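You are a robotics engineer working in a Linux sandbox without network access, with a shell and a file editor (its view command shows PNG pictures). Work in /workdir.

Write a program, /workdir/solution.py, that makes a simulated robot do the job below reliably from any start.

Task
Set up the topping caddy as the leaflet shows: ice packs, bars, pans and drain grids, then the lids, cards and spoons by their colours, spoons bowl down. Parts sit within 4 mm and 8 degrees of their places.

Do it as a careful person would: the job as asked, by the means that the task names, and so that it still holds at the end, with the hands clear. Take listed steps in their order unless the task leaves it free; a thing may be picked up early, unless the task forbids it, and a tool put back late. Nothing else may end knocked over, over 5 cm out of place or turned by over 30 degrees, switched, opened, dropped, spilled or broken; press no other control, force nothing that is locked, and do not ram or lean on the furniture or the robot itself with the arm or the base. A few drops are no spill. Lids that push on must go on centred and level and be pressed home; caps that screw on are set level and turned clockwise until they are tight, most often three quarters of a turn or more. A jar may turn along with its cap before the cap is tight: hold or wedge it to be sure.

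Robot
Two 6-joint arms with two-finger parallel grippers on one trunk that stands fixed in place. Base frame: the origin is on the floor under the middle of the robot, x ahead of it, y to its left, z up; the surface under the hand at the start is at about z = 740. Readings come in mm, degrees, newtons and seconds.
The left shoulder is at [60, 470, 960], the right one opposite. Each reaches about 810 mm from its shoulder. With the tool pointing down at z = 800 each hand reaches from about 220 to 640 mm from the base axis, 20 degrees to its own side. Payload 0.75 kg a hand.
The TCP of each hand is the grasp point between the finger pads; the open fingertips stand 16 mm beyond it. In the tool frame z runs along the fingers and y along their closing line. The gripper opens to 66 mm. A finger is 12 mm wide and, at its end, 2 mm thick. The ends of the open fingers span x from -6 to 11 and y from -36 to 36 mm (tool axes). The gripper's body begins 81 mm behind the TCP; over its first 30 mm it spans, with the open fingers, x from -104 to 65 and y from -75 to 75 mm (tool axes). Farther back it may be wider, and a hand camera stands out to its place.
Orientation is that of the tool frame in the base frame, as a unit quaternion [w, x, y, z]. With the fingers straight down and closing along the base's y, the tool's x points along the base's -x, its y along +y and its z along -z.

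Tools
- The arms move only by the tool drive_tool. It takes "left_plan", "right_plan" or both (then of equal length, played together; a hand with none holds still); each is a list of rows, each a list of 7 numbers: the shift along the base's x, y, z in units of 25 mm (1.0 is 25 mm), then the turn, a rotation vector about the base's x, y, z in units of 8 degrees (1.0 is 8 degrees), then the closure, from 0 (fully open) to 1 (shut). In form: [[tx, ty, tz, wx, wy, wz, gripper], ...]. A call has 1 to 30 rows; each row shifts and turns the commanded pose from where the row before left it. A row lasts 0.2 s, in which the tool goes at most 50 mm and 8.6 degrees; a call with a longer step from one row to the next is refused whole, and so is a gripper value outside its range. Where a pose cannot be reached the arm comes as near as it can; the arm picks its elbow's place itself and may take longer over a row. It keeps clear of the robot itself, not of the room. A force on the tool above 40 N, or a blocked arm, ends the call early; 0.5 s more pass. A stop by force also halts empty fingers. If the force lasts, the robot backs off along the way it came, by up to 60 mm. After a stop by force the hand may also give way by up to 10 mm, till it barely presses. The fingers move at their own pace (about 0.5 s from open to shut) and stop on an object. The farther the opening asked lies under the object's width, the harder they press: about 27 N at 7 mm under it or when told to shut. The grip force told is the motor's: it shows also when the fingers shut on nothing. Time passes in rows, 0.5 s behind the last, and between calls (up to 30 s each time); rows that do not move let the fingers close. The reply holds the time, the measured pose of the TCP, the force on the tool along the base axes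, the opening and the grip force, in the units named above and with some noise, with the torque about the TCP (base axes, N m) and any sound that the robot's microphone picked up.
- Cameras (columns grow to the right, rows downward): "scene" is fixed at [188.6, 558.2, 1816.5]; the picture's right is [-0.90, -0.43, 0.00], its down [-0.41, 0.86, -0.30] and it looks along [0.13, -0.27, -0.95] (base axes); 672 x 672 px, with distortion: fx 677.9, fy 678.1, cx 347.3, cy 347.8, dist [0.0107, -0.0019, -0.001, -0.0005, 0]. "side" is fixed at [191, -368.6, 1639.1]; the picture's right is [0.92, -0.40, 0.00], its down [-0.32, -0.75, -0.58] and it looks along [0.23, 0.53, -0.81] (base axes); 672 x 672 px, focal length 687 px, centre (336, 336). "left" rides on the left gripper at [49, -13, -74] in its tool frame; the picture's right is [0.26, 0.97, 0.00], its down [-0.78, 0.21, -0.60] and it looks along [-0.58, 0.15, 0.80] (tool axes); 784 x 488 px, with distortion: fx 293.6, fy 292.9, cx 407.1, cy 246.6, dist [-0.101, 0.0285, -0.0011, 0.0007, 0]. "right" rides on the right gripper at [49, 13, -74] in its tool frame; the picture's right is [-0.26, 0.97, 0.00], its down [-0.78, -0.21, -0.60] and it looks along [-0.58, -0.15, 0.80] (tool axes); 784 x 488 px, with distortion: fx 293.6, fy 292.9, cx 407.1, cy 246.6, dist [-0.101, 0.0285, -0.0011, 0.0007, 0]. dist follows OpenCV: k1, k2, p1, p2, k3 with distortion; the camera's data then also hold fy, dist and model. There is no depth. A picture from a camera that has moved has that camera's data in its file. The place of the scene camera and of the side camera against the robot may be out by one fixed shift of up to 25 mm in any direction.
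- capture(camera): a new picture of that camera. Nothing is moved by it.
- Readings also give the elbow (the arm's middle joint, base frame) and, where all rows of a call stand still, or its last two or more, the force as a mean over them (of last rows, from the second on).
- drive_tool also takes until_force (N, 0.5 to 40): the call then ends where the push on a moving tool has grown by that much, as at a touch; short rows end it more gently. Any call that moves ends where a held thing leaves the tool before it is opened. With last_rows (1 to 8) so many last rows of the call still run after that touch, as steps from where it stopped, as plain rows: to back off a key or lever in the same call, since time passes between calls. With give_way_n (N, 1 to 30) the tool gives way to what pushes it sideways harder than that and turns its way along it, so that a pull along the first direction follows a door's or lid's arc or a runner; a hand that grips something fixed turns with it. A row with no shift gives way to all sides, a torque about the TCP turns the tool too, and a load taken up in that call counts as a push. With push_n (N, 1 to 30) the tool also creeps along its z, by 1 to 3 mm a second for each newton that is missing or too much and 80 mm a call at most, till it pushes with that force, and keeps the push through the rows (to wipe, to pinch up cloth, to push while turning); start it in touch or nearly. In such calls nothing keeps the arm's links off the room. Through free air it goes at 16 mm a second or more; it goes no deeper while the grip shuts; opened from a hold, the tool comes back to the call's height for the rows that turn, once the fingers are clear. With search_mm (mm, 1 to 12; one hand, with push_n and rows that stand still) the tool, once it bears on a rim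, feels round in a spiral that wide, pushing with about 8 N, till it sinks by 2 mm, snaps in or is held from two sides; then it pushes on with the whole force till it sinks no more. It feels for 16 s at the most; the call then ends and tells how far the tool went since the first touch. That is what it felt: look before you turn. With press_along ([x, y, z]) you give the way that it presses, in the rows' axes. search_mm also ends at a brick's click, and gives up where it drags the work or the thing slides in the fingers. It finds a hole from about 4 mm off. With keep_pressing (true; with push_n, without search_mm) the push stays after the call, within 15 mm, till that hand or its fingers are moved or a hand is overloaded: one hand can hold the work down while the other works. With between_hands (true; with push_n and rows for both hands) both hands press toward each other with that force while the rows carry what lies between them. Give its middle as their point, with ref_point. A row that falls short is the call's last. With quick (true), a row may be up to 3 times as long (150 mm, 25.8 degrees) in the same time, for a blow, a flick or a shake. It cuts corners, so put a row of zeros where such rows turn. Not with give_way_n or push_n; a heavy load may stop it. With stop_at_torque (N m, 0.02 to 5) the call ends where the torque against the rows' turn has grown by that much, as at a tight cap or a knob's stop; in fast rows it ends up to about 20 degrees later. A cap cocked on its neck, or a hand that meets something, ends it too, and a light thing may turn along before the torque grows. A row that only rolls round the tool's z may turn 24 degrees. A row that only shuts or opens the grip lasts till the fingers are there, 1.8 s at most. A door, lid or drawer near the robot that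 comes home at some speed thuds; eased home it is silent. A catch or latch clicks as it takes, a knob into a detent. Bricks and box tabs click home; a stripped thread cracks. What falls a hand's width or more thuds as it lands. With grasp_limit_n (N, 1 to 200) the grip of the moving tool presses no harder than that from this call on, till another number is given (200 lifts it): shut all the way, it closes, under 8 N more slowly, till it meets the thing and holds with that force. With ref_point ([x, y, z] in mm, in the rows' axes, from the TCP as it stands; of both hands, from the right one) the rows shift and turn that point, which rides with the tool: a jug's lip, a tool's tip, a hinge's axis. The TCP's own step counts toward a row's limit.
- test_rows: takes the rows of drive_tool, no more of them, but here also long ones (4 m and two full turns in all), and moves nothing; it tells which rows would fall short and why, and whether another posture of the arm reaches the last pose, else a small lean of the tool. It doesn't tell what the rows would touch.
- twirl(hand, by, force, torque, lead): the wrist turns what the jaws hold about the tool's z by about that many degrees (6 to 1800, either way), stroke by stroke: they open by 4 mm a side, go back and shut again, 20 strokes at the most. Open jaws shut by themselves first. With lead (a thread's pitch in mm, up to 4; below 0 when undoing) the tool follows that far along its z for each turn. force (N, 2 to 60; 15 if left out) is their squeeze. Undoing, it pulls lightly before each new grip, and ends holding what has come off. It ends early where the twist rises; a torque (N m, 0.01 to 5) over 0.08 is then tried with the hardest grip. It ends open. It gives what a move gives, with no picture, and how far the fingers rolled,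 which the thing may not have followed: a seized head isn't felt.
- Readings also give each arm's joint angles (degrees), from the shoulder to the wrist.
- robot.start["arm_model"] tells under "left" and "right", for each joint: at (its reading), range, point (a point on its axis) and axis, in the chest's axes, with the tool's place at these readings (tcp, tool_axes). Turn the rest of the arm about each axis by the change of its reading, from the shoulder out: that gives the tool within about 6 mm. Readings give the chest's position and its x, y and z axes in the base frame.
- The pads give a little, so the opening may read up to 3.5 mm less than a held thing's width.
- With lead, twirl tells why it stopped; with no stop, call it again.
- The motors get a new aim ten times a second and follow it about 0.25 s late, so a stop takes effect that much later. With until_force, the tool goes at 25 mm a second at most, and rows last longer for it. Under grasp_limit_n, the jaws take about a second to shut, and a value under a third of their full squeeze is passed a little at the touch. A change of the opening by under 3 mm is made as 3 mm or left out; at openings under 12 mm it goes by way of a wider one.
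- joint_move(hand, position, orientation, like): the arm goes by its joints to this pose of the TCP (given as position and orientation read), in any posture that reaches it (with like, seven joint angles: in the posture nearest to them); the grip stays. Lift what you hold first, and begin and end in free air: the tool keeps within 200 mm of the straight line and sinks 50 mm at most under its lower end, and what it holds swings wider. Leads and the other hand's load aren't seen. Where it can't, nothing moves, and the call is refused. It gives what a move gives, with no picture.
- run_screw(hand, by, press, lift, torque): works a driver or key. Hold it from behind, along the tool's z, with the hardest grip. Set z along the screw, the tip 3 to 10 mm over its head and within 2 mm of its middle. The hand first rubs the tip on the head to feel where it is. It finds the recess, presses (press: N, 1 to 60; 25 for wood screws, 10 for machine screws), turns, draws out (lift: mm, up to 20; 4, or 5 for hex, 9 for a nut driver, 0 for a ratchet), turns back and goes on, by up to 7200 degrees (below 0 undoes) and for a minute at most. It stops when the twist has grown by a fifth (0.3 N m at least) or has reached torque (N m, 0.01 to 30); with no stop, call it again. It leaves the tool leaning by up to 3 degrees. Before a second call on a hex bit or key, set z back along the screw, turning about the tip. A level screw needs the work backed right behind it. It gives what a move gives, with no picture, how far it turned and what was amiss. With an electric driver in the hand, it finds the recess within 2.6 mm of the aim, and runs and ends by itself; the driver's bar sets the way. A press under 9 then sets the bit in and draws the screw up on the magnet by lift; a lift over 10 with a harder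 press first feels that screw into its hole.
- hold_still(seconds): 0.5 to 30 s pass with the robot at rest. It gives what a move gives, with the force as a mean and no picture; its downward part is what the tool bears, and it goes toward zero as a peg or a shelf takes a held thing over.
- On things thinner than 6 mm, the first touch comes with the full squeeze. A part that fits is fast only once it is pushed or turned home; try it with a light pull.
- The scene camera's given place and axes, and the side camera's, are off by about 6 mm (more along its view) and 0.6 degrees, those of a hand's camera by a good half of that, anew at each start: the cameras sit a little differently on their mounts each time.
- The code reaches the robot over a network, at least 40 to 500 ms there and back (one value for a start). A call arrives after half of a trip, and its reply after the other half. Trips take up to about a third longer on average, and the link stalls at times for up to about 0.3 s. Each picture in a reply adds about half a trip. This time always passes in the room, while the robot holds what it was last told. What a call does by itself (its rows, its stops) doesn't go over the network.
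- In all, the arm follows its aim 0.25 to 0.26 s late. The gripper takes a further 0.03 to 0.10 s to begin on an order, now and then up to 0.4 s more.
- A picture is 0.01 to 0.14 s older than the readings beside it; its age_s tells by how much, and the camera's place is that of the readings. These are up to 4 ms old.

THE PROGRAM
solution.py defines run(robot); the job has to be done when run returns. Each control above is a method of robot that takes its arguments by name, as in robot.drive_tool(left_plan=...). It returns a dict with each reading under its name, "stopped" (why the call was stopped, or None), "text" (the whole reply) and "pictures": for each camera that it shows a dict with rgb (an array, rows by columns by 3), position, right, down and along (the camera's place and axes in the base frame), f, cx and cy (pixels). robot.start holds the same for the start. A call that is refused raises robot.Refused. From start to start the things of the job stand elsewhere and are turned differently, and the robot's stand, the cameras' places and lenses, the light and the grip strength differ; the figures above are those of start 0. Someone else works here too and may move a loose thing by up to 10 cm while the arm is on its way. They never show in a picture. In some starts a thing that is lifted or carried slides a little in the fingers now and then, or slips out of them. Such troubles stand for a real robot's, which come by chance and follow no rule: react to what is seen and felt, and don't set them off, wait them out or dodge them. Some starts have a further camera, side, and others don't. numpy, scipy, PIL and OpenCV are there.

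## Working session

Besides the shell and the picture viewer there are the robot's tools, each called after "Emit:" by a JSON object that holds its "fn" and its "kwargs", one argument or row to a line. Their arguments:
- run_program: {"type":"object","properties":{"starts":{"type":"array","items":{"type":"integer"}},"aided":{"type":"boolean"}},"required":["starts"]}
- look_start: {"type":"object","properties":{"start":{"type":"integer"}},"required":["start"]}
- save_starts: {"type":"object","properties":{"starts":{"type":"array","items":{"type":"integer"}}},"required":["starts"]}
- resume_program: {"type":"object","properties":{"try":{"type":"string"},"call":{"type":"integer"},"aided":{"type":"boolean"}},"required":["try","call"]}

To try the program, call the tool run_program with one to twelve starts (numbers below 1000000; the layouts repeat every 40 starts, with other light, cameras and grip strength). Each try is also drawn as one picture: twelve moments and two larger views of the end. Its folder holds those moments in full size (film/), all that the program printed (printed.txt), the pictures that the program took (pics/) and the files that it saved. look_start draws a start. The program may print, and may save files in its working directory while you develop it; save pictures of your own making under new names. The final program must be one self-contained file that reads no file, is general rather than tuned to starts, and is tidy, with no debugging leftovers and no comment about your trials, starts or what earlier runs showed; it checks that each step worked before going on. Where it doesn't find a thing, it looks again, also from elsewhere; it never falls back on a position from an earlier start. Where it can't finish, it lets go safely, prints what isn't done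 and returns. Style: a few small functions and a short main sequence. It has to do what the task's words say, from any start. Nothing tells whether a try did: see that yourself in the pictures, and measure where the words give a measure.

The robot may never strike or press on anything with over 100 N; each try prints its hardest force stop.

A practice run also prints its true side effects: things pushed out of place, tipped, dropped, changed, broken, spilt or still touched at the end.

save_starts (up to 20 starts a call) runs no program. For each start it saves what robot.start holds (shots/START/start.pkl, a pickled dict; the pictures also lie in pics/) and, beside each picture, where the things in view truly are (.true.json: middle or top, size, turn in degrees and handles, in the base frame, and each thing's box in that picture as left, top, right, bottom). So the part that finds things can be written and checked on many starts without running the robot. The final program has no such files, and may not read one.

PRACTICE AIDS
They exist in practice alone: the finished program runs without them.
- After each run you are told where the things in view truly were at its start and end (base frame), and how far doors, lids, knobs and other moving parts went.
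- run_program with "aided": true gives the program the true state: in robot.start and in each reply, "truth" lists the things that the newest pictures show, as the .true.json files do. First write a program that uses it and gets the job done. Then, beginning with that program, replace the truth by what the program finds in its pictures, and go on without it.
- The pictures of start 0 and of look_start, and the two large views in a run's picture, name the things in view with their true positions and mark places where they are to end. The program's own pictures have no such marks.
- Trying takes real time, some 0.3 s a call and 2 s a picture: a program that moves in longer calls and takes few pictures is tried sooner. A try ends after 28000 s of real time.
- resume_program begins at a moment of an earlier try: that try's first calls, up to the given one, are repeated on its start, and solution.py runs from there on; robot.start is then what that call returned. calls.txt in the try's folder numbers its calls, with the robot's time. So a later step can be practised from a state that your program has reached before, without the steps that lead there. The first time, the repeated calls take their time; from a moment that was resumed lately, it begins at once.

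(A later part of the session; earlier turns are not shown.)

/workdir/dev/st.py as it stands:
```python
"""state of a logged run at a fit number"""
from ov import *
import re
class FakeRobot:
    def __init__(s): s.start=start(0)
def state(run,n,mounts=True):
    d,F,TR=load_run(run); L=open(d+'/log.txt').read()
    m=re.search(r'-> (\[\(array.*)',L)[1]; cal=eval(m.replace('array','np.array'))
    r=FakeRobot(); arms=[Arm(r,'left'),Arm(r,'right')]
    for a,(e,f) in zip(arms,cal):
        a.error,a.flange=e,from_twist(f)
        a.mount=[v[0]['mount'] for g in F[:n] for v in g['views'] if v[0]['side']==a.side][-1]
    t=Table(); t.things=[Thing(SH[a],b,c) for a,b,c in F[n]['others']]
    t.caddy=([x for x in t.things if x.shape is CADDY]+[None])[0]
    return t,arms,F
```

```bash
cd /workdir; wc -l src/*; ls dev; cat /tmp/v5.py
```

```text
    76 src/a_geometry.py
   214 src/b_shapes.py
   402 src/c_vision.py
   306 src/d_arm.py
   162 src/e_table.py
   293 src/f_plan.py
   362 src/g_find.py
   245 src/h_hands.py
   132 src/i_job.py
  2192 total
b1.pkl
b2.pkl
bs.py
build.py
cad.pkl
cad2.pkl
cad3.pkl
cal1.py
cal2.py
cases.pkl
common.py
d8.py
ds.py
e1.py
e2.py
e3.py
e4.py
e5.py
ed.py
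ev.py
ev2.py
exp_head.py
fe.sh
fing.pkl
kin.py
lg.sh
lib.py
log.txt
m2.py
m_caddy.py
m_caddy2.py
m_caddy3.py
m_fing.py
m_pan.py
m_parts.py
m_spoon.py
meas.py
mv.py
o1.txt
o2.txt
obs0.pkl
obs13.pkl
obs19.pkl
obs21.pkl
obs3.pkl
obs31.pkl
obs4.pkl
obs7.pkl
ov.py
p4.py
p5.py
parts.pkl
pc.py
q1.py
q10.py
q2.py
q3.py
q4.py
q5.py
q6.py
q7.py
q8.py
q9.py
sim.py
sm.sh
src_010
src_013
src_014
src_020
src_023
src_024
src_024b
src_025
st.py
t.py
t2.py
t3.py
t4.py
t5.py
tr.py
worlds.py
x_data.py
x_data2.py
x_drop.py
x_feel.py
x_guard.py
x_lim.py
x_log.py
x_mix.py
x_mix2.py
x_probe.py
x_probe2.py
x_probe3.py
x_probe4.py
x_probe5.py
x_probe6.py
x_probe7.py
x_spoon.py
x_strict.py
zo.py
import sys; sys.path.insert(0,'/workdir/dev')
from st import *
d,F,TR=load_run('026_start44'); n=len(F)-1
t,arms,F=state('026_start44',n)
f=max([f for f in F[-14:] if f['who']=='likeliest'],key=lambda f:f['count']*(f['support']-.45)); pl=f['place']
slots=all_slots(); sl=[s for s in slots if s.shape is CARD][2]
for roll in (0,180):
    mid=pose(CARD.bounds.mean(0)); th=Thing(CARD,'red',pl@mid@turned(y=roll)@invert(mid)); t.things.append(th); sl.thing=th; print(to_twist(th.place@mid),th.place[:3,2])
    t0=time.time(); o=plan(t,arms,sl,ways_to_take(t,arms,th))
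    for k in range(4):
        print(o.step,o.arm and o.arm.side,o.cost,o.grasp and to_twist(o.grasp.held),o.goal and to_twist(o.goal.place),'%.0fs'%(time.time()-t0)); th.place=None
        if o.step!='hand over': break
        o=plan(t,arms,sl,[Offer(0,o.taker.arm,Grasp(o.taker.grasp.held,o.taker.grasp.width))])
    t.things.remove(th)
```

```bash
cd /workdir; cat src/a_geometry* src/b_shapes*
```

```text
"""Sets up the topping caddy: ice packs, bars, pans, drain grids, lids, cards and spoons.

Lengths are in mm and angles in degrees. A pose is a 4 x 4 matrix, in the base frame unless
its name says otherwise. Everything is found by fitting its shape to hand-camera pictures.
"""
import functools
import itertools
from dataclasses import dataclass, field, replace

import cv2
import numpy as np
from scipy.spatial.distance import cdist

TABLE = 740.0
TRAY_FLOOR = TABLE + 4
UP = np.array([0.0, 0.0, 1.0])


# ---------------------------------------------------------------- poses

def rotation(vector):
    return cv2.Rodrigues(np.radians(np.asarray(vector, float)))[0]


def pose(at=(0, 0, 0), turn=(0, 0, 0)):
    """The pose at a point, turned by a rotation vector or a rotation matrix."""
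    matrix = np.eye(4)
    matrix[:3, :3] = turn if np.ndim(turn) == 2 else rotation(turn)
    matrix[:3, 3] = at
    return matrix


def turned(x=0.0, y=0.0, z=0.0):
    return pose(turn=(x, y, z))


def raised(place, height):
    return pose((0, 0, height)) @ place


def invert(place):
    return pose(-place[:3, :3].T @ place[:3, 3], place[:3, :3].T)


def carry(place, points):
    return np.asarray(points, float) @ place[:3, :3].T + place[:3, 3]


def from_twist(vector):
    return pose(vector[:3], vector[3:])


def to_twist(place):
    return np.r_[place[:3, 3], np.degrees(cv2.Rodrigues(place[:3, :3].copy())[0].ravel())]


def offset(origin, place):
    """Shift and turn of a pose, in the axes of another."""
    return to_twist(invert(origin) @ place)


def yaw_of(place):
    return np.degrees(np.arctan2(place[1, 0], place[0, 0]))


def tilt_of(place):
    return np.degrees(np.arccos(np.clip(place[2, 2], -1, 1)))


def squared_up(axes):
    u, _, v = np.linalg.svd(np.array(axes, float).T)
    return u @ v


def unit(vectors):
    return vectors / (np.linalg.norm(vectors, axis=-1, keepdims=True) + 1e-12)


# ---------------------------------------------------------------- shapes

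def box(x, y, z):
    """A box from three spans; a single number spans that far to both sides of zero."""
    return np.array([(-s, s) if np.isscalar(s) else sorted(s) for s in (x, y, z)], float).T


def corners(block):
    return np.array(list(itertools.product(*block.T)))


def line(start, end, step=3.0):
    """Samples of a straight edge: rows of point and direction."""
    start, end = np.array(start, float), np.array(end, float)
    count = max(1, round(np.linalg.norm(end - start) / step))
    points = start + (np.arange(count)[:, None] + 0.5) / count * (end - start)
    return np.hstack([points, np.tile(unit(end - start), (count, 1))])


def rounded(x, y, z, radius, facets=5):
    """The corner points of a level rectangle with round corners."""
    points = []
    for quarter, (sx, sy) in enumerate([(1, 1), (-1, 1), (-1, -1), (1, -1)]):
        for angle in np.radians(90 * quarter + np.linspace(0, 90, facets)):
            points.append((sx * (x - radius) + radius * np.cos(angle),
                           sy * (y - radius) + radius * np.sin(angle), z))
    return np.array(points)


def ring(x, y, z, radius=0.0, step=3.0):
    points = rounded(x, y, z, radius, 4 if radius else 1)
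    return np.vstack([line(a, b, step) for a, b in zip(points, np.roll(points, -1, 0))])


def walls(outer, inner, z, at=(0, 0)):
    """The four boxes between two rectangles, each given by its half sizes."""
    sides = [box((s * inner[0], s * outer[0]), outer[1], z) for s in (-1, 1)]
    sides += [box(outer[0], (s * inner[1], s * outer[1]), z) for s in (-1, 1)]
    return [side + (*at, 0) for side in sides]


def creases(blocks, step):
    """Samples of the edges that the union of some boxes really has."""
    blocks, samples = np.array(blocks), []
    for block in blocks:
        for a, b in itertools.combinations(corners(block), 2):
            if np.count_nonzero(a - b) != 1 or np.linalg.norm(a - b) < 5:
                continue
            edge = line(a, b, step)
            u, v = 0.2 * np.eye(3)[a == b]
            around = edge[:, None, None, :3] + np.array([u + v, u - v, v - u, -u - v])[:, None]
            filled = ((around > blocks[:, 0]) & (around < blocks[:, 1])).all(3).any(2).sum(1)
            samples.append(edge[filled % 2 == 1])
    return np.vstack(samples)


@dataclass(eq=False)
class Shape:
    """A kind of thing as it lies flat: z up, y along it, the origin under its middle."""
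    name: str
    blocks: list                # boxes that fill it roughly
    edges: np.ndarray = None    # grey things are known by their edges,
    hulls: list = None          # coloured things by the outline of their convex pieces
    marks: np.ndarray = None    # the level edges, or the points in and around it, to search for
    turns: tuple = (0, 180)     # the turns about z that leave it the same,
    rolls: tuple = (0,)         # and those about y that leave its outline the same

    def __post_init__(self):
        self.blocks = np.array(self.blocks)
        self.bounds = np.array([self.blocks[:, 0].min(0), self.blocks[:, 1].max(0)])


def in_and_around(inside, around):
    return np.vstack([np.c_[inside, np.full(len(inside), 1 / len(inside))],
                      np.c_[around, np.full(len(around), -1 / len(around))]])


LANES = {"yellow": -76.0, "green": 0.0, "red": 76.0}    # along the caddy, as on the leaflet


def caddy_shape():
    blocks = [box(122, (-108, 94), (0, 12)), *walls((122, 67.7), (108.2, 53.6), (0, 58))]
    for side in (-1, 1):
        blocks += [box((side * 108.2, side * 122), 67.7, (58, 70)),
                   box(122, (side * 63.6, side * 67.7), (58, 70))]
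        blocks += [box(x, (side * 53.6, side * 67.7), (58, 70))
                   for x in ((-122, -44.8), (-31.2, 31.2), (44.8, 122))]
        blocks += [box(1.9, 43.5, (12, 15)) + (side * x, 0, 0) for x in (20.8, 79.6)]
    for x in LANES.values():
        blocks += walls((17.5, 10.5), (13.5, 6.5), (10, 70), (x, 74.1))
        blocks += walls((29, 7.5), (26.2, 2.5), (10, 26), (x, -96.1))
    edges = creases(blocks, 7)
    return Shape("caddy", blocks, edges, marks=edges[edges[:, 2] > 69.9], turns=(0,))


def tray_shape():
    blocks = [box(140, 165, (0, 4)), *walls((140, 165), (135, 160), (0, 12))]
    edges = [ring(138.5, 163.5, 11.7, 15, 8), ring(135, 160, 11.7, 12, 8), ring(135, 160, 4.2, 12, 8)]
    return Shape("tray", blocks, np.vstack(edges), marks=ring(140, 165, 10, 15, 16))


def rails_shape():
    """The strips in a tray that the spoons and bars lie on."""
    blocks = [box((20, 130), (y - 2.5, y + 2.5), (4, 10)) for y in (37.5, 107.5)]
    blocks += [box((62, 128), (y - 2.5, y + 2.5), (4, 10)) for y in (-45.5, -125.5)]
    return Shape("rails", blocks, creases(blocks, 4))


def smooth_box(block, radius, corner):
    """The corner points of a box with rounded edges."""
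    (x, y, z), middle = (block[1] - block[0]) / 2, block.mean(0)
    levels = [(radius * (1 - np.cos(a)), z - radius * (1 - np.sin(a))) for a in np.radians([0, 30, 60, 90])]
    return middle + np.vstack([rounded(x - inset, y - inset, side * height, corner - inset)
                               for inset, height in levels for side in (-1, 1)])


def ice_shape():
    blocks = [box(25, 47.5, (0, 20))]
    marks = in_and_around(ring(21, 43, 14, 0, 12)[:, :3], ring(33, 55, 14, 0, 14)[:, :3])
    return Shape("ice pack", blocks, hulls=[smooth_box(blocks[0], 4, 5.5)], marks=marks, rolls=(0, 180))


def bar_shape():
    blocks = [box(6, 62.5, (0, 12))]
    ends = creases(blocks, 0.8)
    edges = [ends[abs(ends[:, 4]) < 0.5], *(line((x, -60, z), (x, 60, z), 4) for x in (-6, 6) for z in (0, 12))]
    marks = [line((x, -60, 12), (x, 60, 12), 6) for x in (-6, 6)] + [line((-5, y, 12), (5, y, 12), 1) for y in (-62.5, 62.5)]
    return Shape("bar", blocks, np.vstack(edges), marks=np.vstack(marks), rolls=(0, 90, 180, 270))


def pan_shape():
    blocks = [box(29.5, 51, (0, 3)), *walls((29.5, 51), (27, 48.5), (0, 39)),
              *walls((35, 57.5), (27, 48.5), (36, 39)), *walls((35, 57.5), (32.3, 54.8), (36, 50))]
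    edges = [ring(35, 57.5, 50, 9), ring(32.3, 54.8, 50, 6.5), ring(27, 48.5, 39, 7),
             ring(35, 57.5, 36, 9), ring(29.5, 51, 0, 7)]
    return Shape("pan", blocks, np.vstack(edges), marks=np.vstack(edges[:3])[::3])


def grid_shape():
    blocks = [box(12, 2.5, (9, 29)), box(24.5, 46, (6, 9)), *(box((side * 21.5, side * 24.5), 46, (0, 9)) for side in (-1, 1))]
    slots, underside = (np.vstack([line((-20, y + side, z), (20, y + side, z), 5)
                                   for y in 8.6 * np.arange(-4.5, 5) for side in (-1.25, 1.25)]) for z in (9, 6))
    plate, tab = ring(24.5, 46, 9), creases(blocks[:1], 3)
    return Shape("drain grid", blocks, np.vstack([plate, slots, tab[tab[:, 2] > 10], underside]),
                 marks=np.vstack([plate[::2], slots[::3]]))


def lid_shape():
    blocks = [box(31, 53.5, (0, 8)), box(35, 57.5, (8, 11)), box(6, 20, (11, 29))]
    hulls = [np.vstack([rounded(35, 57.5, z, 7.5) for z in (8, 11)]),
             np.vstack([rounded(31, 53.5, z, 6) for z in (0, 8)]), corners(blocks[2])]
    marks = in_and_around(ring(30, 52, 10, 0, 14)[:, :3], ring(41, 63, 10, 0, 16)[:, :3])
    return Shape("lid", blocks, hulls=hulls, marks=marks)


def card_shape():
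    blocks = [box(25, 1.5, (0, 40))]
    inside = [(x, 0, z) for x in np.linspace(-22, 22, 7) for z in (19, 37)]
    around = [(x, 0, z) for x in (-31, 31) for z in (19, 37)] + [(x, 0, 52) for x in (-16, 0, 16)]
    around += [(x, 0, -14) for x in (-16, 0, 16)]
    return Shape("card", blocks, hulls=[corners(blocks[0])], marks=in_and_around(inside, around), rolls=(0, 180))


def spoon_shape():
    """The bowl lies at -y with its hollow up."""
    blocks = [box(6, (-30, 62.5), (2.5, 7.5)), box(12, (-62.5, -28), (0.5, 8.5))]
    bowl = [(11.9 * size * np.cos(a), 17.4 * size * np.sin(a) - 45.1, z)
            for a in np.radians(np.arange(0, 360, 15)) for size, z in ((1, 8.3), (0.95, 4.5), (0.55, 0.5))]
    inside = [(0, y, 6) for y in range(-20, 60, 9)] + [(x, -46, 8) for x in (-8, -8, 8, 8)]
    around = [(x, y, 6) for x in (-12, 12) for y in range(-15, 60, 14)] + [(0, 69, 6), (0, -69, 6)]
    return Shape("spoon", blocks, hulls=[smooth_box(blocks[0], 1.5, 1.6), np.array(bowl)],
                 marks=in_and_around(inside, around), turns=(0,))


CADDY, TRAY, RAILS = caddy_shape(), tray_shape(), rails_shape()
ICE, BAR, PAN, GRID = ice_shape(), bar_shape(), pan_shape(), grid_shape()
LID, CARD, SPOON = lid_shape(), card_shape(), spoon_shape()
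HOLDER = Shape("card holder", [box(20, (side * 2, side * 7.5), (0, 14)) for side in (-1, 1)])


@dataclass(eq=False)
class Thing:
    shape: Shape
    colour: str = None
    place: np.ndarray = None    # None while it is held or lost
    near: np.ndarray = None     # the point where it was last known to be
    setbacks: int = 0           # how often a step with it has gone wrong

    def __str__(self):
        return f"{self.colour or ''} {self.shape.name}".strip()


# One finger in tool axes, with y counted from its pad.
TIP = 16.0
FINGER_EDGES = [((7.5, 0, 16), (-2.3, 0, 16)), ((-2.3, 0, 16), (-25.8, 6.4, -52)),
                ((7.25, 2.2, 16), (19.2, 26.6, -42)), ((7.5, 0, 16), (18.7, 6.2, -42)),
                ((1.85, 1.6, -4), (-18.2, 7.2, -56)), ((1.85, 1.6, -4), (9.8, 6.25, -45))]
FINGER_PIECES = [
    np.array([(7.5, 0, 16), (-2.3, 0, 16), (7.3, 2.2, 16), (-2.3, 2.2, 16), (18.7, 6.2, -42),
              (19.2, 26.6, -42), (-25.8, 6.4, -52), (-25.8, 30, -52)]),
    np.array([(14 + 13.2 * np.cos(a), y, 13.2 * np.sin(a) - 53)
              for a in np.radians(np.arange(0, 360, 30)) for y in (7, 29)]),
    np.array([(x, y, z) for x, z in ((-28, -52), (18, -52), (22, -81), (-28, -81)) for y in (6.5, 30)])]


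def both_fingers(points, gap):
    return [(np.asarray(points) + (0, gap / 2, 0)) * (1, side, 1) for side in (-1, 1)]


def fingers_shape(gap):
    edges = [line(*ends, 2) for edge in FINGER_EDGES for ends in both_fingers(edge, gap)]
    return Shape("fingers", [box(1, 1, (-100, -99))], np.vstack(edges))
```

```bash
cd /workdir; cat src/e_table* src/f_plan*
```

```text
# ---------------------------------------------------------------- what stands on the table

MAP_CORNER, MAP_SIZE = np.array([0, -800]), (1700, 1000)
STAND_FRONT, STAND_TOP = 195, 835    # the robot's own stand
PAD = pose((2.6, 0, 11))    # the middle of the pads, in tool axes


def outline_points(vertices, step):
    """Points along all the lines between some vertices."""
    lines = [line(a, b, step)[:, :3] for a, b in itertools.combinations(vertices, 2)]
    return np.vstack([vertices, *lines])


FINGER_POINTS = np.vstack([outline_points(FINGER_PIECES[0], 12), *FINGER_PIECES[1:]])
BODY_POINTS = np.array([(x, y, -81) for x in np.linspace(-104, 65, 9) for y in np.linspace(-75, 75, 9)
                        if abs(x) < 45 or abs(y) < 40]
                       + [(x, y, z) for x in (35, 65) for y in (-30, 0, 30) for z in (-66, -111)]
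                       + [(-104, y, -150) for y in (-40, 0, 40)]
                       + [(x, y, -HAND) for x in (-30, 30) for y in (-30, 30)])


def hand_points(gap, load=None):
    """Points on a gripper and on what it holds, in tool axes."""
    points = [*both_fingers(FINGER_POINTS, gap), BODY_POINTS]
    if load:
        points.append(carry(load.place, outline_points(corners(load.shape.bounds), 15)))
    return np.vstack(points)


def heights_at(relief, points):
    cells = np.clip(np.rint(points[..., :2] - MAP_CORNER), 0, (MAP_SIZE[1] - 1, MAP_SIZE[0] - 1)).astype(int)
    return relief[cells[..., 1], cells[..., 0]]


def clearance(relief, tools, points):
    """How far above the relief points stay that ride on a tool, or on each of many."""
    points = points @ np.swapaxes(tools[..., :3, :3], -1, -2) + tools[..., None, :3, 3]
    return (points[..., 2] - heights_at(relief, points)).min(-1)


def levelled(place, height):
    return pose((*place[:2, 3], height), (0, 0, yaw_of(place)))


def overlap(a, b):
    """The share of the smaller thing's footprint that lies on the other's."""
    def footprint(thing):
        return cv2.convexHull(carry(thing.place, corners(thing.shape.bounds))[:, :2].astype(np.float32))
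    a, b = footprint(a), footprint(b)
    return cv2.intersectConvexConvex(a, b)[0] / min(cv2.contourArea(a), cv2.contourArea(b))


class Table:
    """The things whose places are known."""

    def __init__(self):
        self.caddy = Thing(CADDY)
        self.things = [self.caddy]
        self.drawn = False    # whether the caddy has been drawn nearer

    def placed(self, *but):
        return [thing for thing in self.things if thing.place is not None and thing not in but]

    def of_kind(self, shape, colour=None):
        return [thing for thing in self.things if thing.shape is shape and thing.colour == colour]

    def contents(self):
        """What is in the caddy, or on it."""
        def is_inside(thing):
            middle = carry(invert(self.caddy.place) @ thing.place, thing.shape.bounds.mean(0))
            return (abs(middle - CADDY.bounds.mean(0))[:2] < (122, 101)).all()
        return [thing for thing in self.placed(self.caddy) if is_inside(thing)]

    def move_caddy(self, place):
        """Takes a new pose for the caddy and all that is in it."""
        change = place @ invert(self.caddy.place)
        for thing in self.contents():
            thing.place = change @ thing.place
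        self.caddy.place = place

    def extent(self):
        """The part of the table that the trays and the caddy span: rows x and y."""
        points = np.vstack([carry(thing.place, corners(thing.shape.bounds))
                            for thing in self.placed() if thing.shape in (TRAY, CADDY)])
        return np.array([points.min(0), points.max(0)]).T[:2]

    def relief(self, margin=0, *but):
        """The height of the highest thing within a margin of each square mm."""
        relief = np.full(MAP_SIZE, TABLE, np.float32)
        blocks = [carry(thing.place, corners(block)) for thing in self.placed(*but) for block in thing.shape.blocks]
        for block in sorted(blocks, key=lambda block: block[:, 2].max()):
            hull = cv2.convexHull(np.rint(16 * (block[:, :2] - MAP_CORNER)).astype(np.int32))
            cv2.fillConvexPoly(relief, hull, float(block[:, 2].max()), shift=4)
        if self.of_kind(TRAY):    # the leaflet leans back behind the trays
            beyond = MAP_CORNER[0] + np.arange(MAP_SIZE[1]) - self.extent()[0, 1] - 25
            np.maximum(relief, TABLE + 2.5 * beyond.astype(np.float32), out=relief)
        else:
            np.maximum(relief, TABLE + 90, out=relief)
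        relief[:, :STAND_FRONT - MAP_CORNER[0]] = STAND_TOP
        return cv2.dilate(relief, np.ones((2 * margin + 1,) * 2, np.uint8)) if margin else relief


def route(table, arm, goal):
    """Joints that lead up, across and down to a posture, clear of all that is known. A load is kept low."""
    relief = np.maximum(table.relief(15), TABLE + (30 if arm.load else 40))
    points, ends = hand_points(max(arm.gap, arm.opening), arm.load), (arm.tool(), arm.tool(goal))
    levels = min(tool[2, 3] for tool in ends) + np.arange(0, 300, 15)
    up, down = (np.array([arm.nearest_joints(raised(tool, max(level - tool[2, 3], 0))) for level in levels]) for tool in ends)
    columns = np.linspace(up, down, 3 + int(abs(up - down)[:8].max() / 3))
    clear = np.array([clearance(relief, np.array([arm.tool(joints) for joints in column]), points) > 20 for column in columns])
    lowest, index = np.where(clear.any(1), clear.argmax(1), len(levels) - 1), np.arange(len(columns))
    chosen = (lowest - bool(arm.load) * abs(index[:, None] - index)).max(1)
    return np.vstack([up[:chosen[0]], columns[index, chosen], down[:chosen[-1]][::-1], goal])


def travel(table, arm, goal, **options):
    arm.follow(route(table, arm, goal), **options)


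def park(table, arm):
    goal = arm.joints_for(arm.over(np.sign(arm.shoulder[1]) * 10, 280, 240))
    if abs(goal - arm.joints).max() > 8:
        travel(table, arm, goal)


ATTITUDES = np.array([turned(roll, -lean) @ turned(z=spin) @ DOWN for lean in range(-30, 61, 10)
                      for roll in range(-45, 46, 15) for spin in range(-180, 180, 20)])


def viewpoints(table, arm, target, distance, like):
    """Postures that look at a point, each from another side, and their costs.

    The cheapest come first: those at about a distance, with the tool turned like a given pose.
    """
    sight = arm.mount[:3, :3] @ unit(np.array([0, -0.35, 1]))
    extra = np.repeat([0, 30, 60, 100, 150, 220], len(ATTITUDES))
    tools = np.tile(turned(z=arm.bearing(target)) @ ATTITUDES, (6, 1, 1))
    aimed = arm.mount[:3, 3] + (distance + extra)[:, None] * sight
    tools[:, :3, 3] = target - np.einsum("nij,nj->ni", tools[:, :3, :3], aimed)
    joints = arm.joints_for(tools)
    turn = np.degrees(np.arccos(np.clip((tools[:, :3, :3] * like[:3, :3]).sum((1, 2)) / 2 - 0.5, -1, 1)))
    costs = strain(joints) + extra / 40 + turn / 40
    order = np.argsort(costs)[:min(np.isfinite(costs).sum(), 1500)]
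    order = order[clearance(table.relief(15), tools[order], hand_points(FULL_GAP, arm.load)[::2]) > 22]
    if not len(order):
        raise Trouble(f"the {arm.side} hand cannot look at {target.round()}")
    sides = np.rint((tools[order, :3, :3] @ sight)[:, :2] / 0.25)
    order = order[np.sort(np.unique(sides, axis=0, return_index=True)[1])]
    return joints[order], costs[order]


def look_from(table, arm, joints):
    travel(table, arm, joints, first=None if arm.load else FULL_GAP)
    return arm.look()


def look_toward(table, arm, target, distance, lean, roll, spin):
    """Takes a picture of a point, with the tool turned about as asked."""
    like = turned(z=arm.bearing(target)) @ turned(roll, -lean) @ turned(z=spin) @ DOWN
    return look_from(table, arm, viewpoints(table, arm, target, distance, like)[0][0])


# ---------------------------------------------------------------- grasps and places

@dataclass(eq=False)
class Grasp:
    held: np.ndarray            # the tool in the thing's axes once the jaws have squared it up
    width: float
    cost: float = 0.0
    tools: np.ndarray = None    # the tool, more or less askew, as the fingers shut
    skews: np.ndarray = None    # what each of these costs

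    @property
    def opening(self):
        return min(self.width + 11, FULL_GAP)


def grasps(pinches, width, shifts=(0,), most_lean=40, rolls=(0,), twists=(0,), cost=0, blind=0):
    """Ways to pinch a thing. A pinch has z along the fingers and y along their closing line.

    Shifts go toward the camera's side, so that it sees the thing's end; the first is the best.
    Blind is the cost of a lean that hides the thing behind the fingers.
    """
    skews = list(itertools.product(rolls, twists))
    turns = np.array([turned(z=twist) @ turned(x=roll) for roll, twist in skews])
    found, costs = [], (np.array(skews) ** 2).sum(1) / 50
    for pinch, flip, shift, lean in itertools.product(pinches, (0, 180), shifts, range(-most_lean, most_lean + 1, 5)):
        middle, tip = pinch @ turned(z=flip) @ pose((shift, 0, 0)), turned(y=lean) @ invert(PAD)
        price = cost + (lean / 25) ** 2 + abs(shift - shifts[0]) / 15 + blind * (lean > 5)
        found.append(Grasp(middle @ tip, width, price, middle @ turns @ tip, costs))
    return found


def across_x(*point, swing=0):
    return pose(point, (0, 0, 90)) @ DOWN @ turned(y=swing)


def across_y(*point, swing=0):
    return pose(point) @ DOWN @ turned(y=swing)


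SOME, BOTH = (0, -6, 6, -12, 12), (-1, 1)
SPOON_END, CARD_FACE = pose((0, 46, 5), (90, 0, 0)), {s: across_x(0, 0, 14, swing=s * 90) for s in BOTH}
GRASPS = {    # those with a cost are for things that have fallen over
    ICE: grasps([across_x(0, 0, 12)], 50, (6, -12, 22, -30, 34), 45, SOME, (0, -10, 10, -20, 20))
    + grasps([pose((s * 15, 0, 10), (0, s * 90, 0)) @ across_x(0, 0, 0) for s in BOTH], 20, cost=3),
    BAR: grasps([across_x(0, 0, 8.5)], 12, (18, 5, 30, 42, 54), 40, SOME),
    PAN: grasps([across_y(0, s * 56.15, 47.3) for s in BOTH], 2.7, (0,), 45, SOME)
    + grasps([across_x(s * 33.65, 0, 47.3) for s in BOTH], 2.7, (0, -25, 25), 55, cost=2)
    + grasps([across_x(0, 0, 14, swing=180)], 59, cost=3),
    GRID: grasps([across_y(0, 0, 19)], 5, (0,), 50, SOME, (0, -10, 10))
    + grasps([across_x(0, 0, 4.5, swing=swing) for swing in (0, 180)], 49, (0, -25, 25), cost=3),
    LID: grasps([across_x(0, 0, 21)], 12, (11, 0, -11), 50, SOME)
    + grasps([across_y(0, 0, 21)], 40, most_lean=50, cost=3)
    + grasps([across_x(0, 0, 1.5, swing=180)], 62, (0, -25, 25), 15, cost=3),
    CARD: grasps([across_y(0, 0, 30)], 3, (0, -15, 15), 55, (*SOME, -18, 18))
    + grasps([across_y(0, 0, 9, swing=180)], 3, most_lean=55, cost=3)
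    + grasps([CARD_FACE[s] @ pose((0, 0, -2.8)) for s in BOTH], 50, most_lean=35, cost=3)
    + grasps([CARD_FACE[s] @ pose((0, 0, -4.4)) for s in BOTH], 50, most_lean=35, cost=5),
    SPOON: grasps([across_x(0, -5, 6.5), across_x(0, -5, 3, swing=180)], 12, (0, -15, 15), 35, SOME)
    + grasps([SPOON_END], 5, most_lean=65, cost=0.2, blind=1)
    + grasps([SPOON_END @ turned(z=90)], 12, most_lean=65, blind=1)}
CADDY_GRASPS = grasps([across_x(lane, 79, 65) for lane in LANES.values()], 35, most_lean=0, rolls=SOME)


@dataclass(eq=False)
class Goal:
    """Where a thing is let go of. It gets there down a way of some depth."""
    place: np.ndarray
    depth: float = 5.0
    way: np.ndarray = field(default_factory=UP.copy)
    cost: float = 0.0
    press: float = 1.5    # how far beyond it the hand aims


HOVER = 22    # how far above the way in a load is looked at
CARD_LEANS = {(0, 0): 0, (6, 0): 0, (12, 0): 8, (17, 0): 10, (0, 4): 2, (6, 4): 2}    # and how far up it then stays


def spoon_seat(foot, lean):
    """A spoon in its sheath, with its foot some way out from the middle and leaning outward."""
    return pose((0, 74.1 + foot, 12), (-lean, 0, 0)) @ pose((0, 0, 62.5), (90, 0, 0)) @ pose((0, 0, -4.5))


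@dataclass(eq=False)
class Slot:
    """A place in the caddy, and the thing that has been chosen for it."""
    shape: Shape
    lane: float
    seat: np.ndarray
    depth: float
    colour: str = None
    pan: "Slot" = None      # the slot of the pan that it goes in or on
    thing: Thing = None
    checked: bool = False   # whether it has been looked at since it was filled,
    done: bool = False      # and found well

    def place(self, table):
        return table.caddy.place @ pose((self.lane, 0, 0)) @ self.seat

    def error(self, table):
        """How far the middle of the thing is from its place, and how it is turned."""
        middle, place = pose(self.shape.bounds.mean(0)), self.place(table)
        return min((offset(place @ middle, self.thing.place @ turned(z=turn) @ middle) for turn in self.shape.turns),
                   key=lambda error: abs(error[5]))

    def goals(self, table):
        """The ways in. A lid or a grid comes in where its pan is, and a card may go in leaning.

        A spoon stays upright if the back of its bowl bears on the sheath.
        """
        place = self.place(table)
        x, y, *_, yaw = self.pan.error(table) if self.pan else (0, -3.6 * (self.shape is SPOON), 0)
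        way = table.caddy.place[:3, :3] @ unit(np.array([x, y, self.depth]))
        if self.shape is SPOON:
            return [Goal(place @ invert(self.seat) @ spoon_seat(-y, -1.5), self.depth, way, press=4)]
        if self.shape is not CARD:
            return [Goal(place @ turned(z=turn + yaw), self.depth, way) for turn in self.shape.turns]
        leans = {(a * x, b * y): high for (x, y), high in CARD_LEANS.items() for a in BOTH for b in BOTH}
        places = [(place @ turned(z=turn) @ pose((0, 0, 8 + high / 2), (x, y, 0)) @ pose((0, 0, high / 2 - 8)), x, y, high)
                  for turn in self.shape.turns for (x, y), high in leans.items()]
        return [Goal(place, self.depth - high, place[:3, 2] if x else UP, abs(x) / 4 + abs(y)) for place, x, y, high in places]


def all_slots():
    """The places that the leaflet shows, in the order of its steps."""
    pans = [Slot(PAN, lane, pose((0, 0, 34)), 36) for lane in LANES.values()]
    return [*(Slot(ICE, lane, pose((0, 0, 12)), 58, "blue") for lane in (-50, 50)),
            *(Slot(BAR, lane, pose((0, 0, 58)), 12) for lane in (-38, 38)),
            *pans,
            *(Slot(GRID, pan.lane, pose((0, 0, 37)), 36, None, pan) for pan in pans),
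            *(Slot(LID, pan.lane, pose((0, 0, 76)), 8, colour, pan) for colour, pan in zip(LANES, pans)),
            *(Slot(CARD, lane, pose((0, -96.1, 12)), 14, colour) for colour, lane in LANES.items()),
            *(Slot(SPOON, lane, spoon_seat(1, 0), 58, colour) for colour, lane in LANES.items())]


def resting_places(table, thing):
    """Poses where a thing would lie level and firm, clear of all that stands higher."""
    relief, half = table.relief(0, thing), thing.shape.bounds[1, :2]
    highest, firm = cv2.dilate(relief, np.ones((9, 9), np.uint8)), cv2.erode(relief, np.ones((4, 4), np.uint8))
    floor, area = level_grid(np.c_[-half, half + 1], 0, 3).reshape(-1, 3), table.extent()
    angles = np.radians(np.arange(0, 360, 45))
    sides, places = (floor[:, :2] / half) @ [np.cos(angles), np.sin(angles)] > 0.45, []
    for yaw, middles in itertools.product(range(0, 180, 15), level_grid(area - ((0, 60), (0, 0)), 0, 10)):
        points = middles[:, None] + carry(turned(z=yaw), floor)
        top = heights_at(highest, points).max(1)
        rests = ((heights_at(firm, points) > top[:, None] - 1.2) @ sides).all(1) & (points[..., 0] > area[0, 0]).all(1)
        places += [pose((x, y, z), (0, 0, yaw + turn)) for (x, y, _), z in zip(middles[rests], top[rests])
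                   for turn in (0, 180) if z < TABLE + 90]
    return np.array(places).reshape(-1, 4, 4)


# ---------------------------------------------------------------- planning

@dataclass(eq=False)
class Offer:
    """An arm with a grasp, what it costs so far, and where it is to be used."""
    cost: float
    arm: Arm = None
    grasp: Grasp = None
    tool: np.ndarray = None     # the tool in the thing's axes as the fingers shut
    goal: Goal = None
    step: str = "seat"          # what is done at the goal
    taker: "Offer" = None


def cheapest(offers):
    return min(offers, key=lambda offer: offer.cost, default=Offer(np.inf))


def possible(offers):
    return sorted((offer for offer in offers if np.isfinite(offer.cost)), key=lambda offer: offer.cost)


def tool_costs(relief, arm, tools, opening, lift):
    """What tool poses cost an arm that must also rise by lift and back away from them."""
    costs = strain(arm.joints_for(np.array([tools, raised(tools, lift), backed(tools, 55)]))).max(0)
    reached = np.isfinite(costs)
    if reached.any():
        room = clearance(relief, tools[reached], hand_points(opening))
        costs[reached] += np.where(room < -1.5, np.inf, 2.5 * np.exp(-np.maximum(room, -2) / 2.5))
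    return costs


def ways_to_take(table, arms, thing):
    """The grasps that reach a thing. After setbacks, others than the best get their turn."""
    relief, offers = table.relief(0, thing), []
    for arm, grasp in itertools.product(arms, GRASPS.get(thing.shape, CADDY_GRASPS)):
        costs = tool_costs(relief, arm, thing.place @ grasp.tools, grasp.opening, 20) + grasp.skews
        whim = RANDOM.uniform(0, thing.setbacks)
        offers.append(Offer(costs.min() + grasp.cost + whim, arm, grasp, grasp.tools[costs.argmin()]))
    return possible(offers)


def grips(arms, shape):
    """All the ways to hold a kind of thing."""
    return possible(Offer(grasp.cost, arm, grasp, grasp.held) for arm in arms for grasp in GRASPS[shape])


def ways_to_seat(table, slot, offers):
    goals, relief, seated = slot.goals(table), table.relief(0, slot.thing), []
    places, prices = np.array([goal.place for goal in goals]), [goal.cost for goal in goals]
    rim = carry(table.caddy.place, CADDY.marks[::4, :3])
    for offer in offers:
        tools = places @ offer.grasp.held
        costs = tool_costs(relief, offer.arm, tools, offer.grasp.opening, slot.depth + 10) + prices
        for reached in np.flatnonzero(np.isfinite(costs)):
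            costs[reached] += 2.5 * np.exp(-offer.arm.sees(raised(tools[reached], slot.depth + HOVER), rim).mean() / 0.08)
        seated.append(replace(offer, cost=offer.cost + costs.min(), goal=goals[costs.argmin()]))
    return possible(seated)


def relay(table, thing, givers, takers):
    """The best way to put a thing down where a hand that can seat it may take it."""
    if thing.shape in (CARD, SPOON) or not takers:
        return Offer(np.inf)
    places, relief = resting_places(table, thing), table.relief(0, thing)
    near = [np.min([np.linalg.norm(places[:, :2, 3] - offer.arm.shoulder[:2], axis=1) for offer in offers], 0)
            for offers in (givers, takers)]
    places = places[np.maximum(*near) < 720]
    places = places[RANDOM.permutation(len(places))[:500]]
    if not len(places):
        return Offer(np.inf)
    give, take = (np.array([offer.cost + tool_costs(relief, offer.arm, places @ offer.grasp.held, offer.grasp.opening, 20)
                            for offer in offers[:150]]) for offers in (givers, takers))
    costs = 3 + give.min(0) + take.min(0) + 3 * (places[:, 2, 3] > TRAY_FLOOR + 2)
    costs += np.maximum(410 - places[:, 0, 3], 0) / 30    # away from the table's edge
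    best = costs.argmin()
    return replace(givers[give[:, best].argmin()], cost=costs[best], goal=Goal(places[best]), step="put down")


def hands_apart(first, second):
    """How near two grippers come to each other on one thing."""
    a, b = (carry(grasp.held, hand_points(grasp.opening)) for grasp in (first, second))
    return cdist(a, b).min()


@functools.cache
def held_out(arm):
    """Tool poses between the two arms that are easy for one of them, and their costs."""
    turns = np.array([turned(z=yaw) @ turned(y=-lean) @ turned(z=spin) @ DOWN
                      for yaw in range(0, 360, 20) for lean in range(10, 111, 20) for spin in range(0, 360, 20)])
    tools = np.vstack([pose((x, y, TABLE + z)) @ turns for x in (390, 440, 490) for y in (-130, -40, 50) for z in (100, 150, 210)])
    costs = strain(arm.joints_for(np.array([tools, backed(tools, 70)]))).max(0) + (tools[:, 2, 3] - TABLE) / 100
    return tools[costs < 4], costs[costs < 4]


def apart(giver, taker):
    """How far to its own side each hand waits before they meet."""
    return 70 * unit(giver.shoulder - taker.shoulder)


def meeting(relief, thing, giver, taker):
    """Where one hand can best hold out a thing for the other."""
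    tools, costs = held_out(giver.arm)
    places = tools @ invert(giver.grasp.held)
    tools = places @ taker.grasp.held
    costs = costs + strain(taker.arm.joints_for(np.array([tools, backed(tools, 70)]))).max(0)
    costs += RANDOM.uniform(0, thing.setbacks, len(costs))
    order = np.argsort(costs)[:300]
    costs, places = costs[order], places[order]
    for offer, other in ((giver, taker), (taker, giver)):
        hand = carry(offer.grasp.held, np.vstack([hand_points(FULL_GAP)[::3], BODY_POINTS[::3] - 70 * UP]))
        points = np.vstack([outline_points(corners(thing.shape.bounds), 25), hand])
        room = clearance(relief, np.array([places, pose(apart(offer.arm, other.arm)) @ places]), points).min(0)
        costs[room < 22] = np.inf
    return replace(giver, cost=costs.min(), goal=Goal(places[costs.argmin()]), step="hand over", taker=taker)


def passing(table, thing, givers, takers):
    """The best way to pass a thing from one hand to the other in the air."""
    relief, offers = table.relief(15, thing), []
    pairs = [(giver, taker) for giver in givers[:40] for taker in takers[:150] if giver.arm is not taker.arm]
    for giver, taker in sorted(pairs, key=lambda pair: pair[0].cost + pair[1].cost)[:1500]:
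        cost, room = 4 + giver.cost + taker.cost, hands_apart(giver.grasp, taker.grasp)
        if len(offers) == 80 or cost + 2.5 > cheapest(offers).cost:
            break
        if room > 12:
            offers.append(meeting(relief, thing, giver, taker))
            offers[-1].cost += cost + 40 / room
    return cheapest(offers)


def plan(table, arms, slot, givers):
    """The best next step toward its slot for a thing that a hand holds, or may take."""
    best = cheapest(ways_to_seat(table, slot, givers))
    if best.cost > 6 and givers:
        takers = ways_to_seat(table, slot, grips(arms, slot.shape))
        best = cheapest([best, relay(table, slot.thing, givers, takers), passing(table, slot.thing, givers, takers)])
        if np.isinf(best.cost):    # it may go to the other hand and come back
            best = passing(table, slot.thing, givers, [grip for grip in grips(arms, slot.shape) if any(
                grip.arm is not taker.arm and hands_apart(grip.grasp, taker.grasp) > 20 for taker in takers[:4])])
    return best
```

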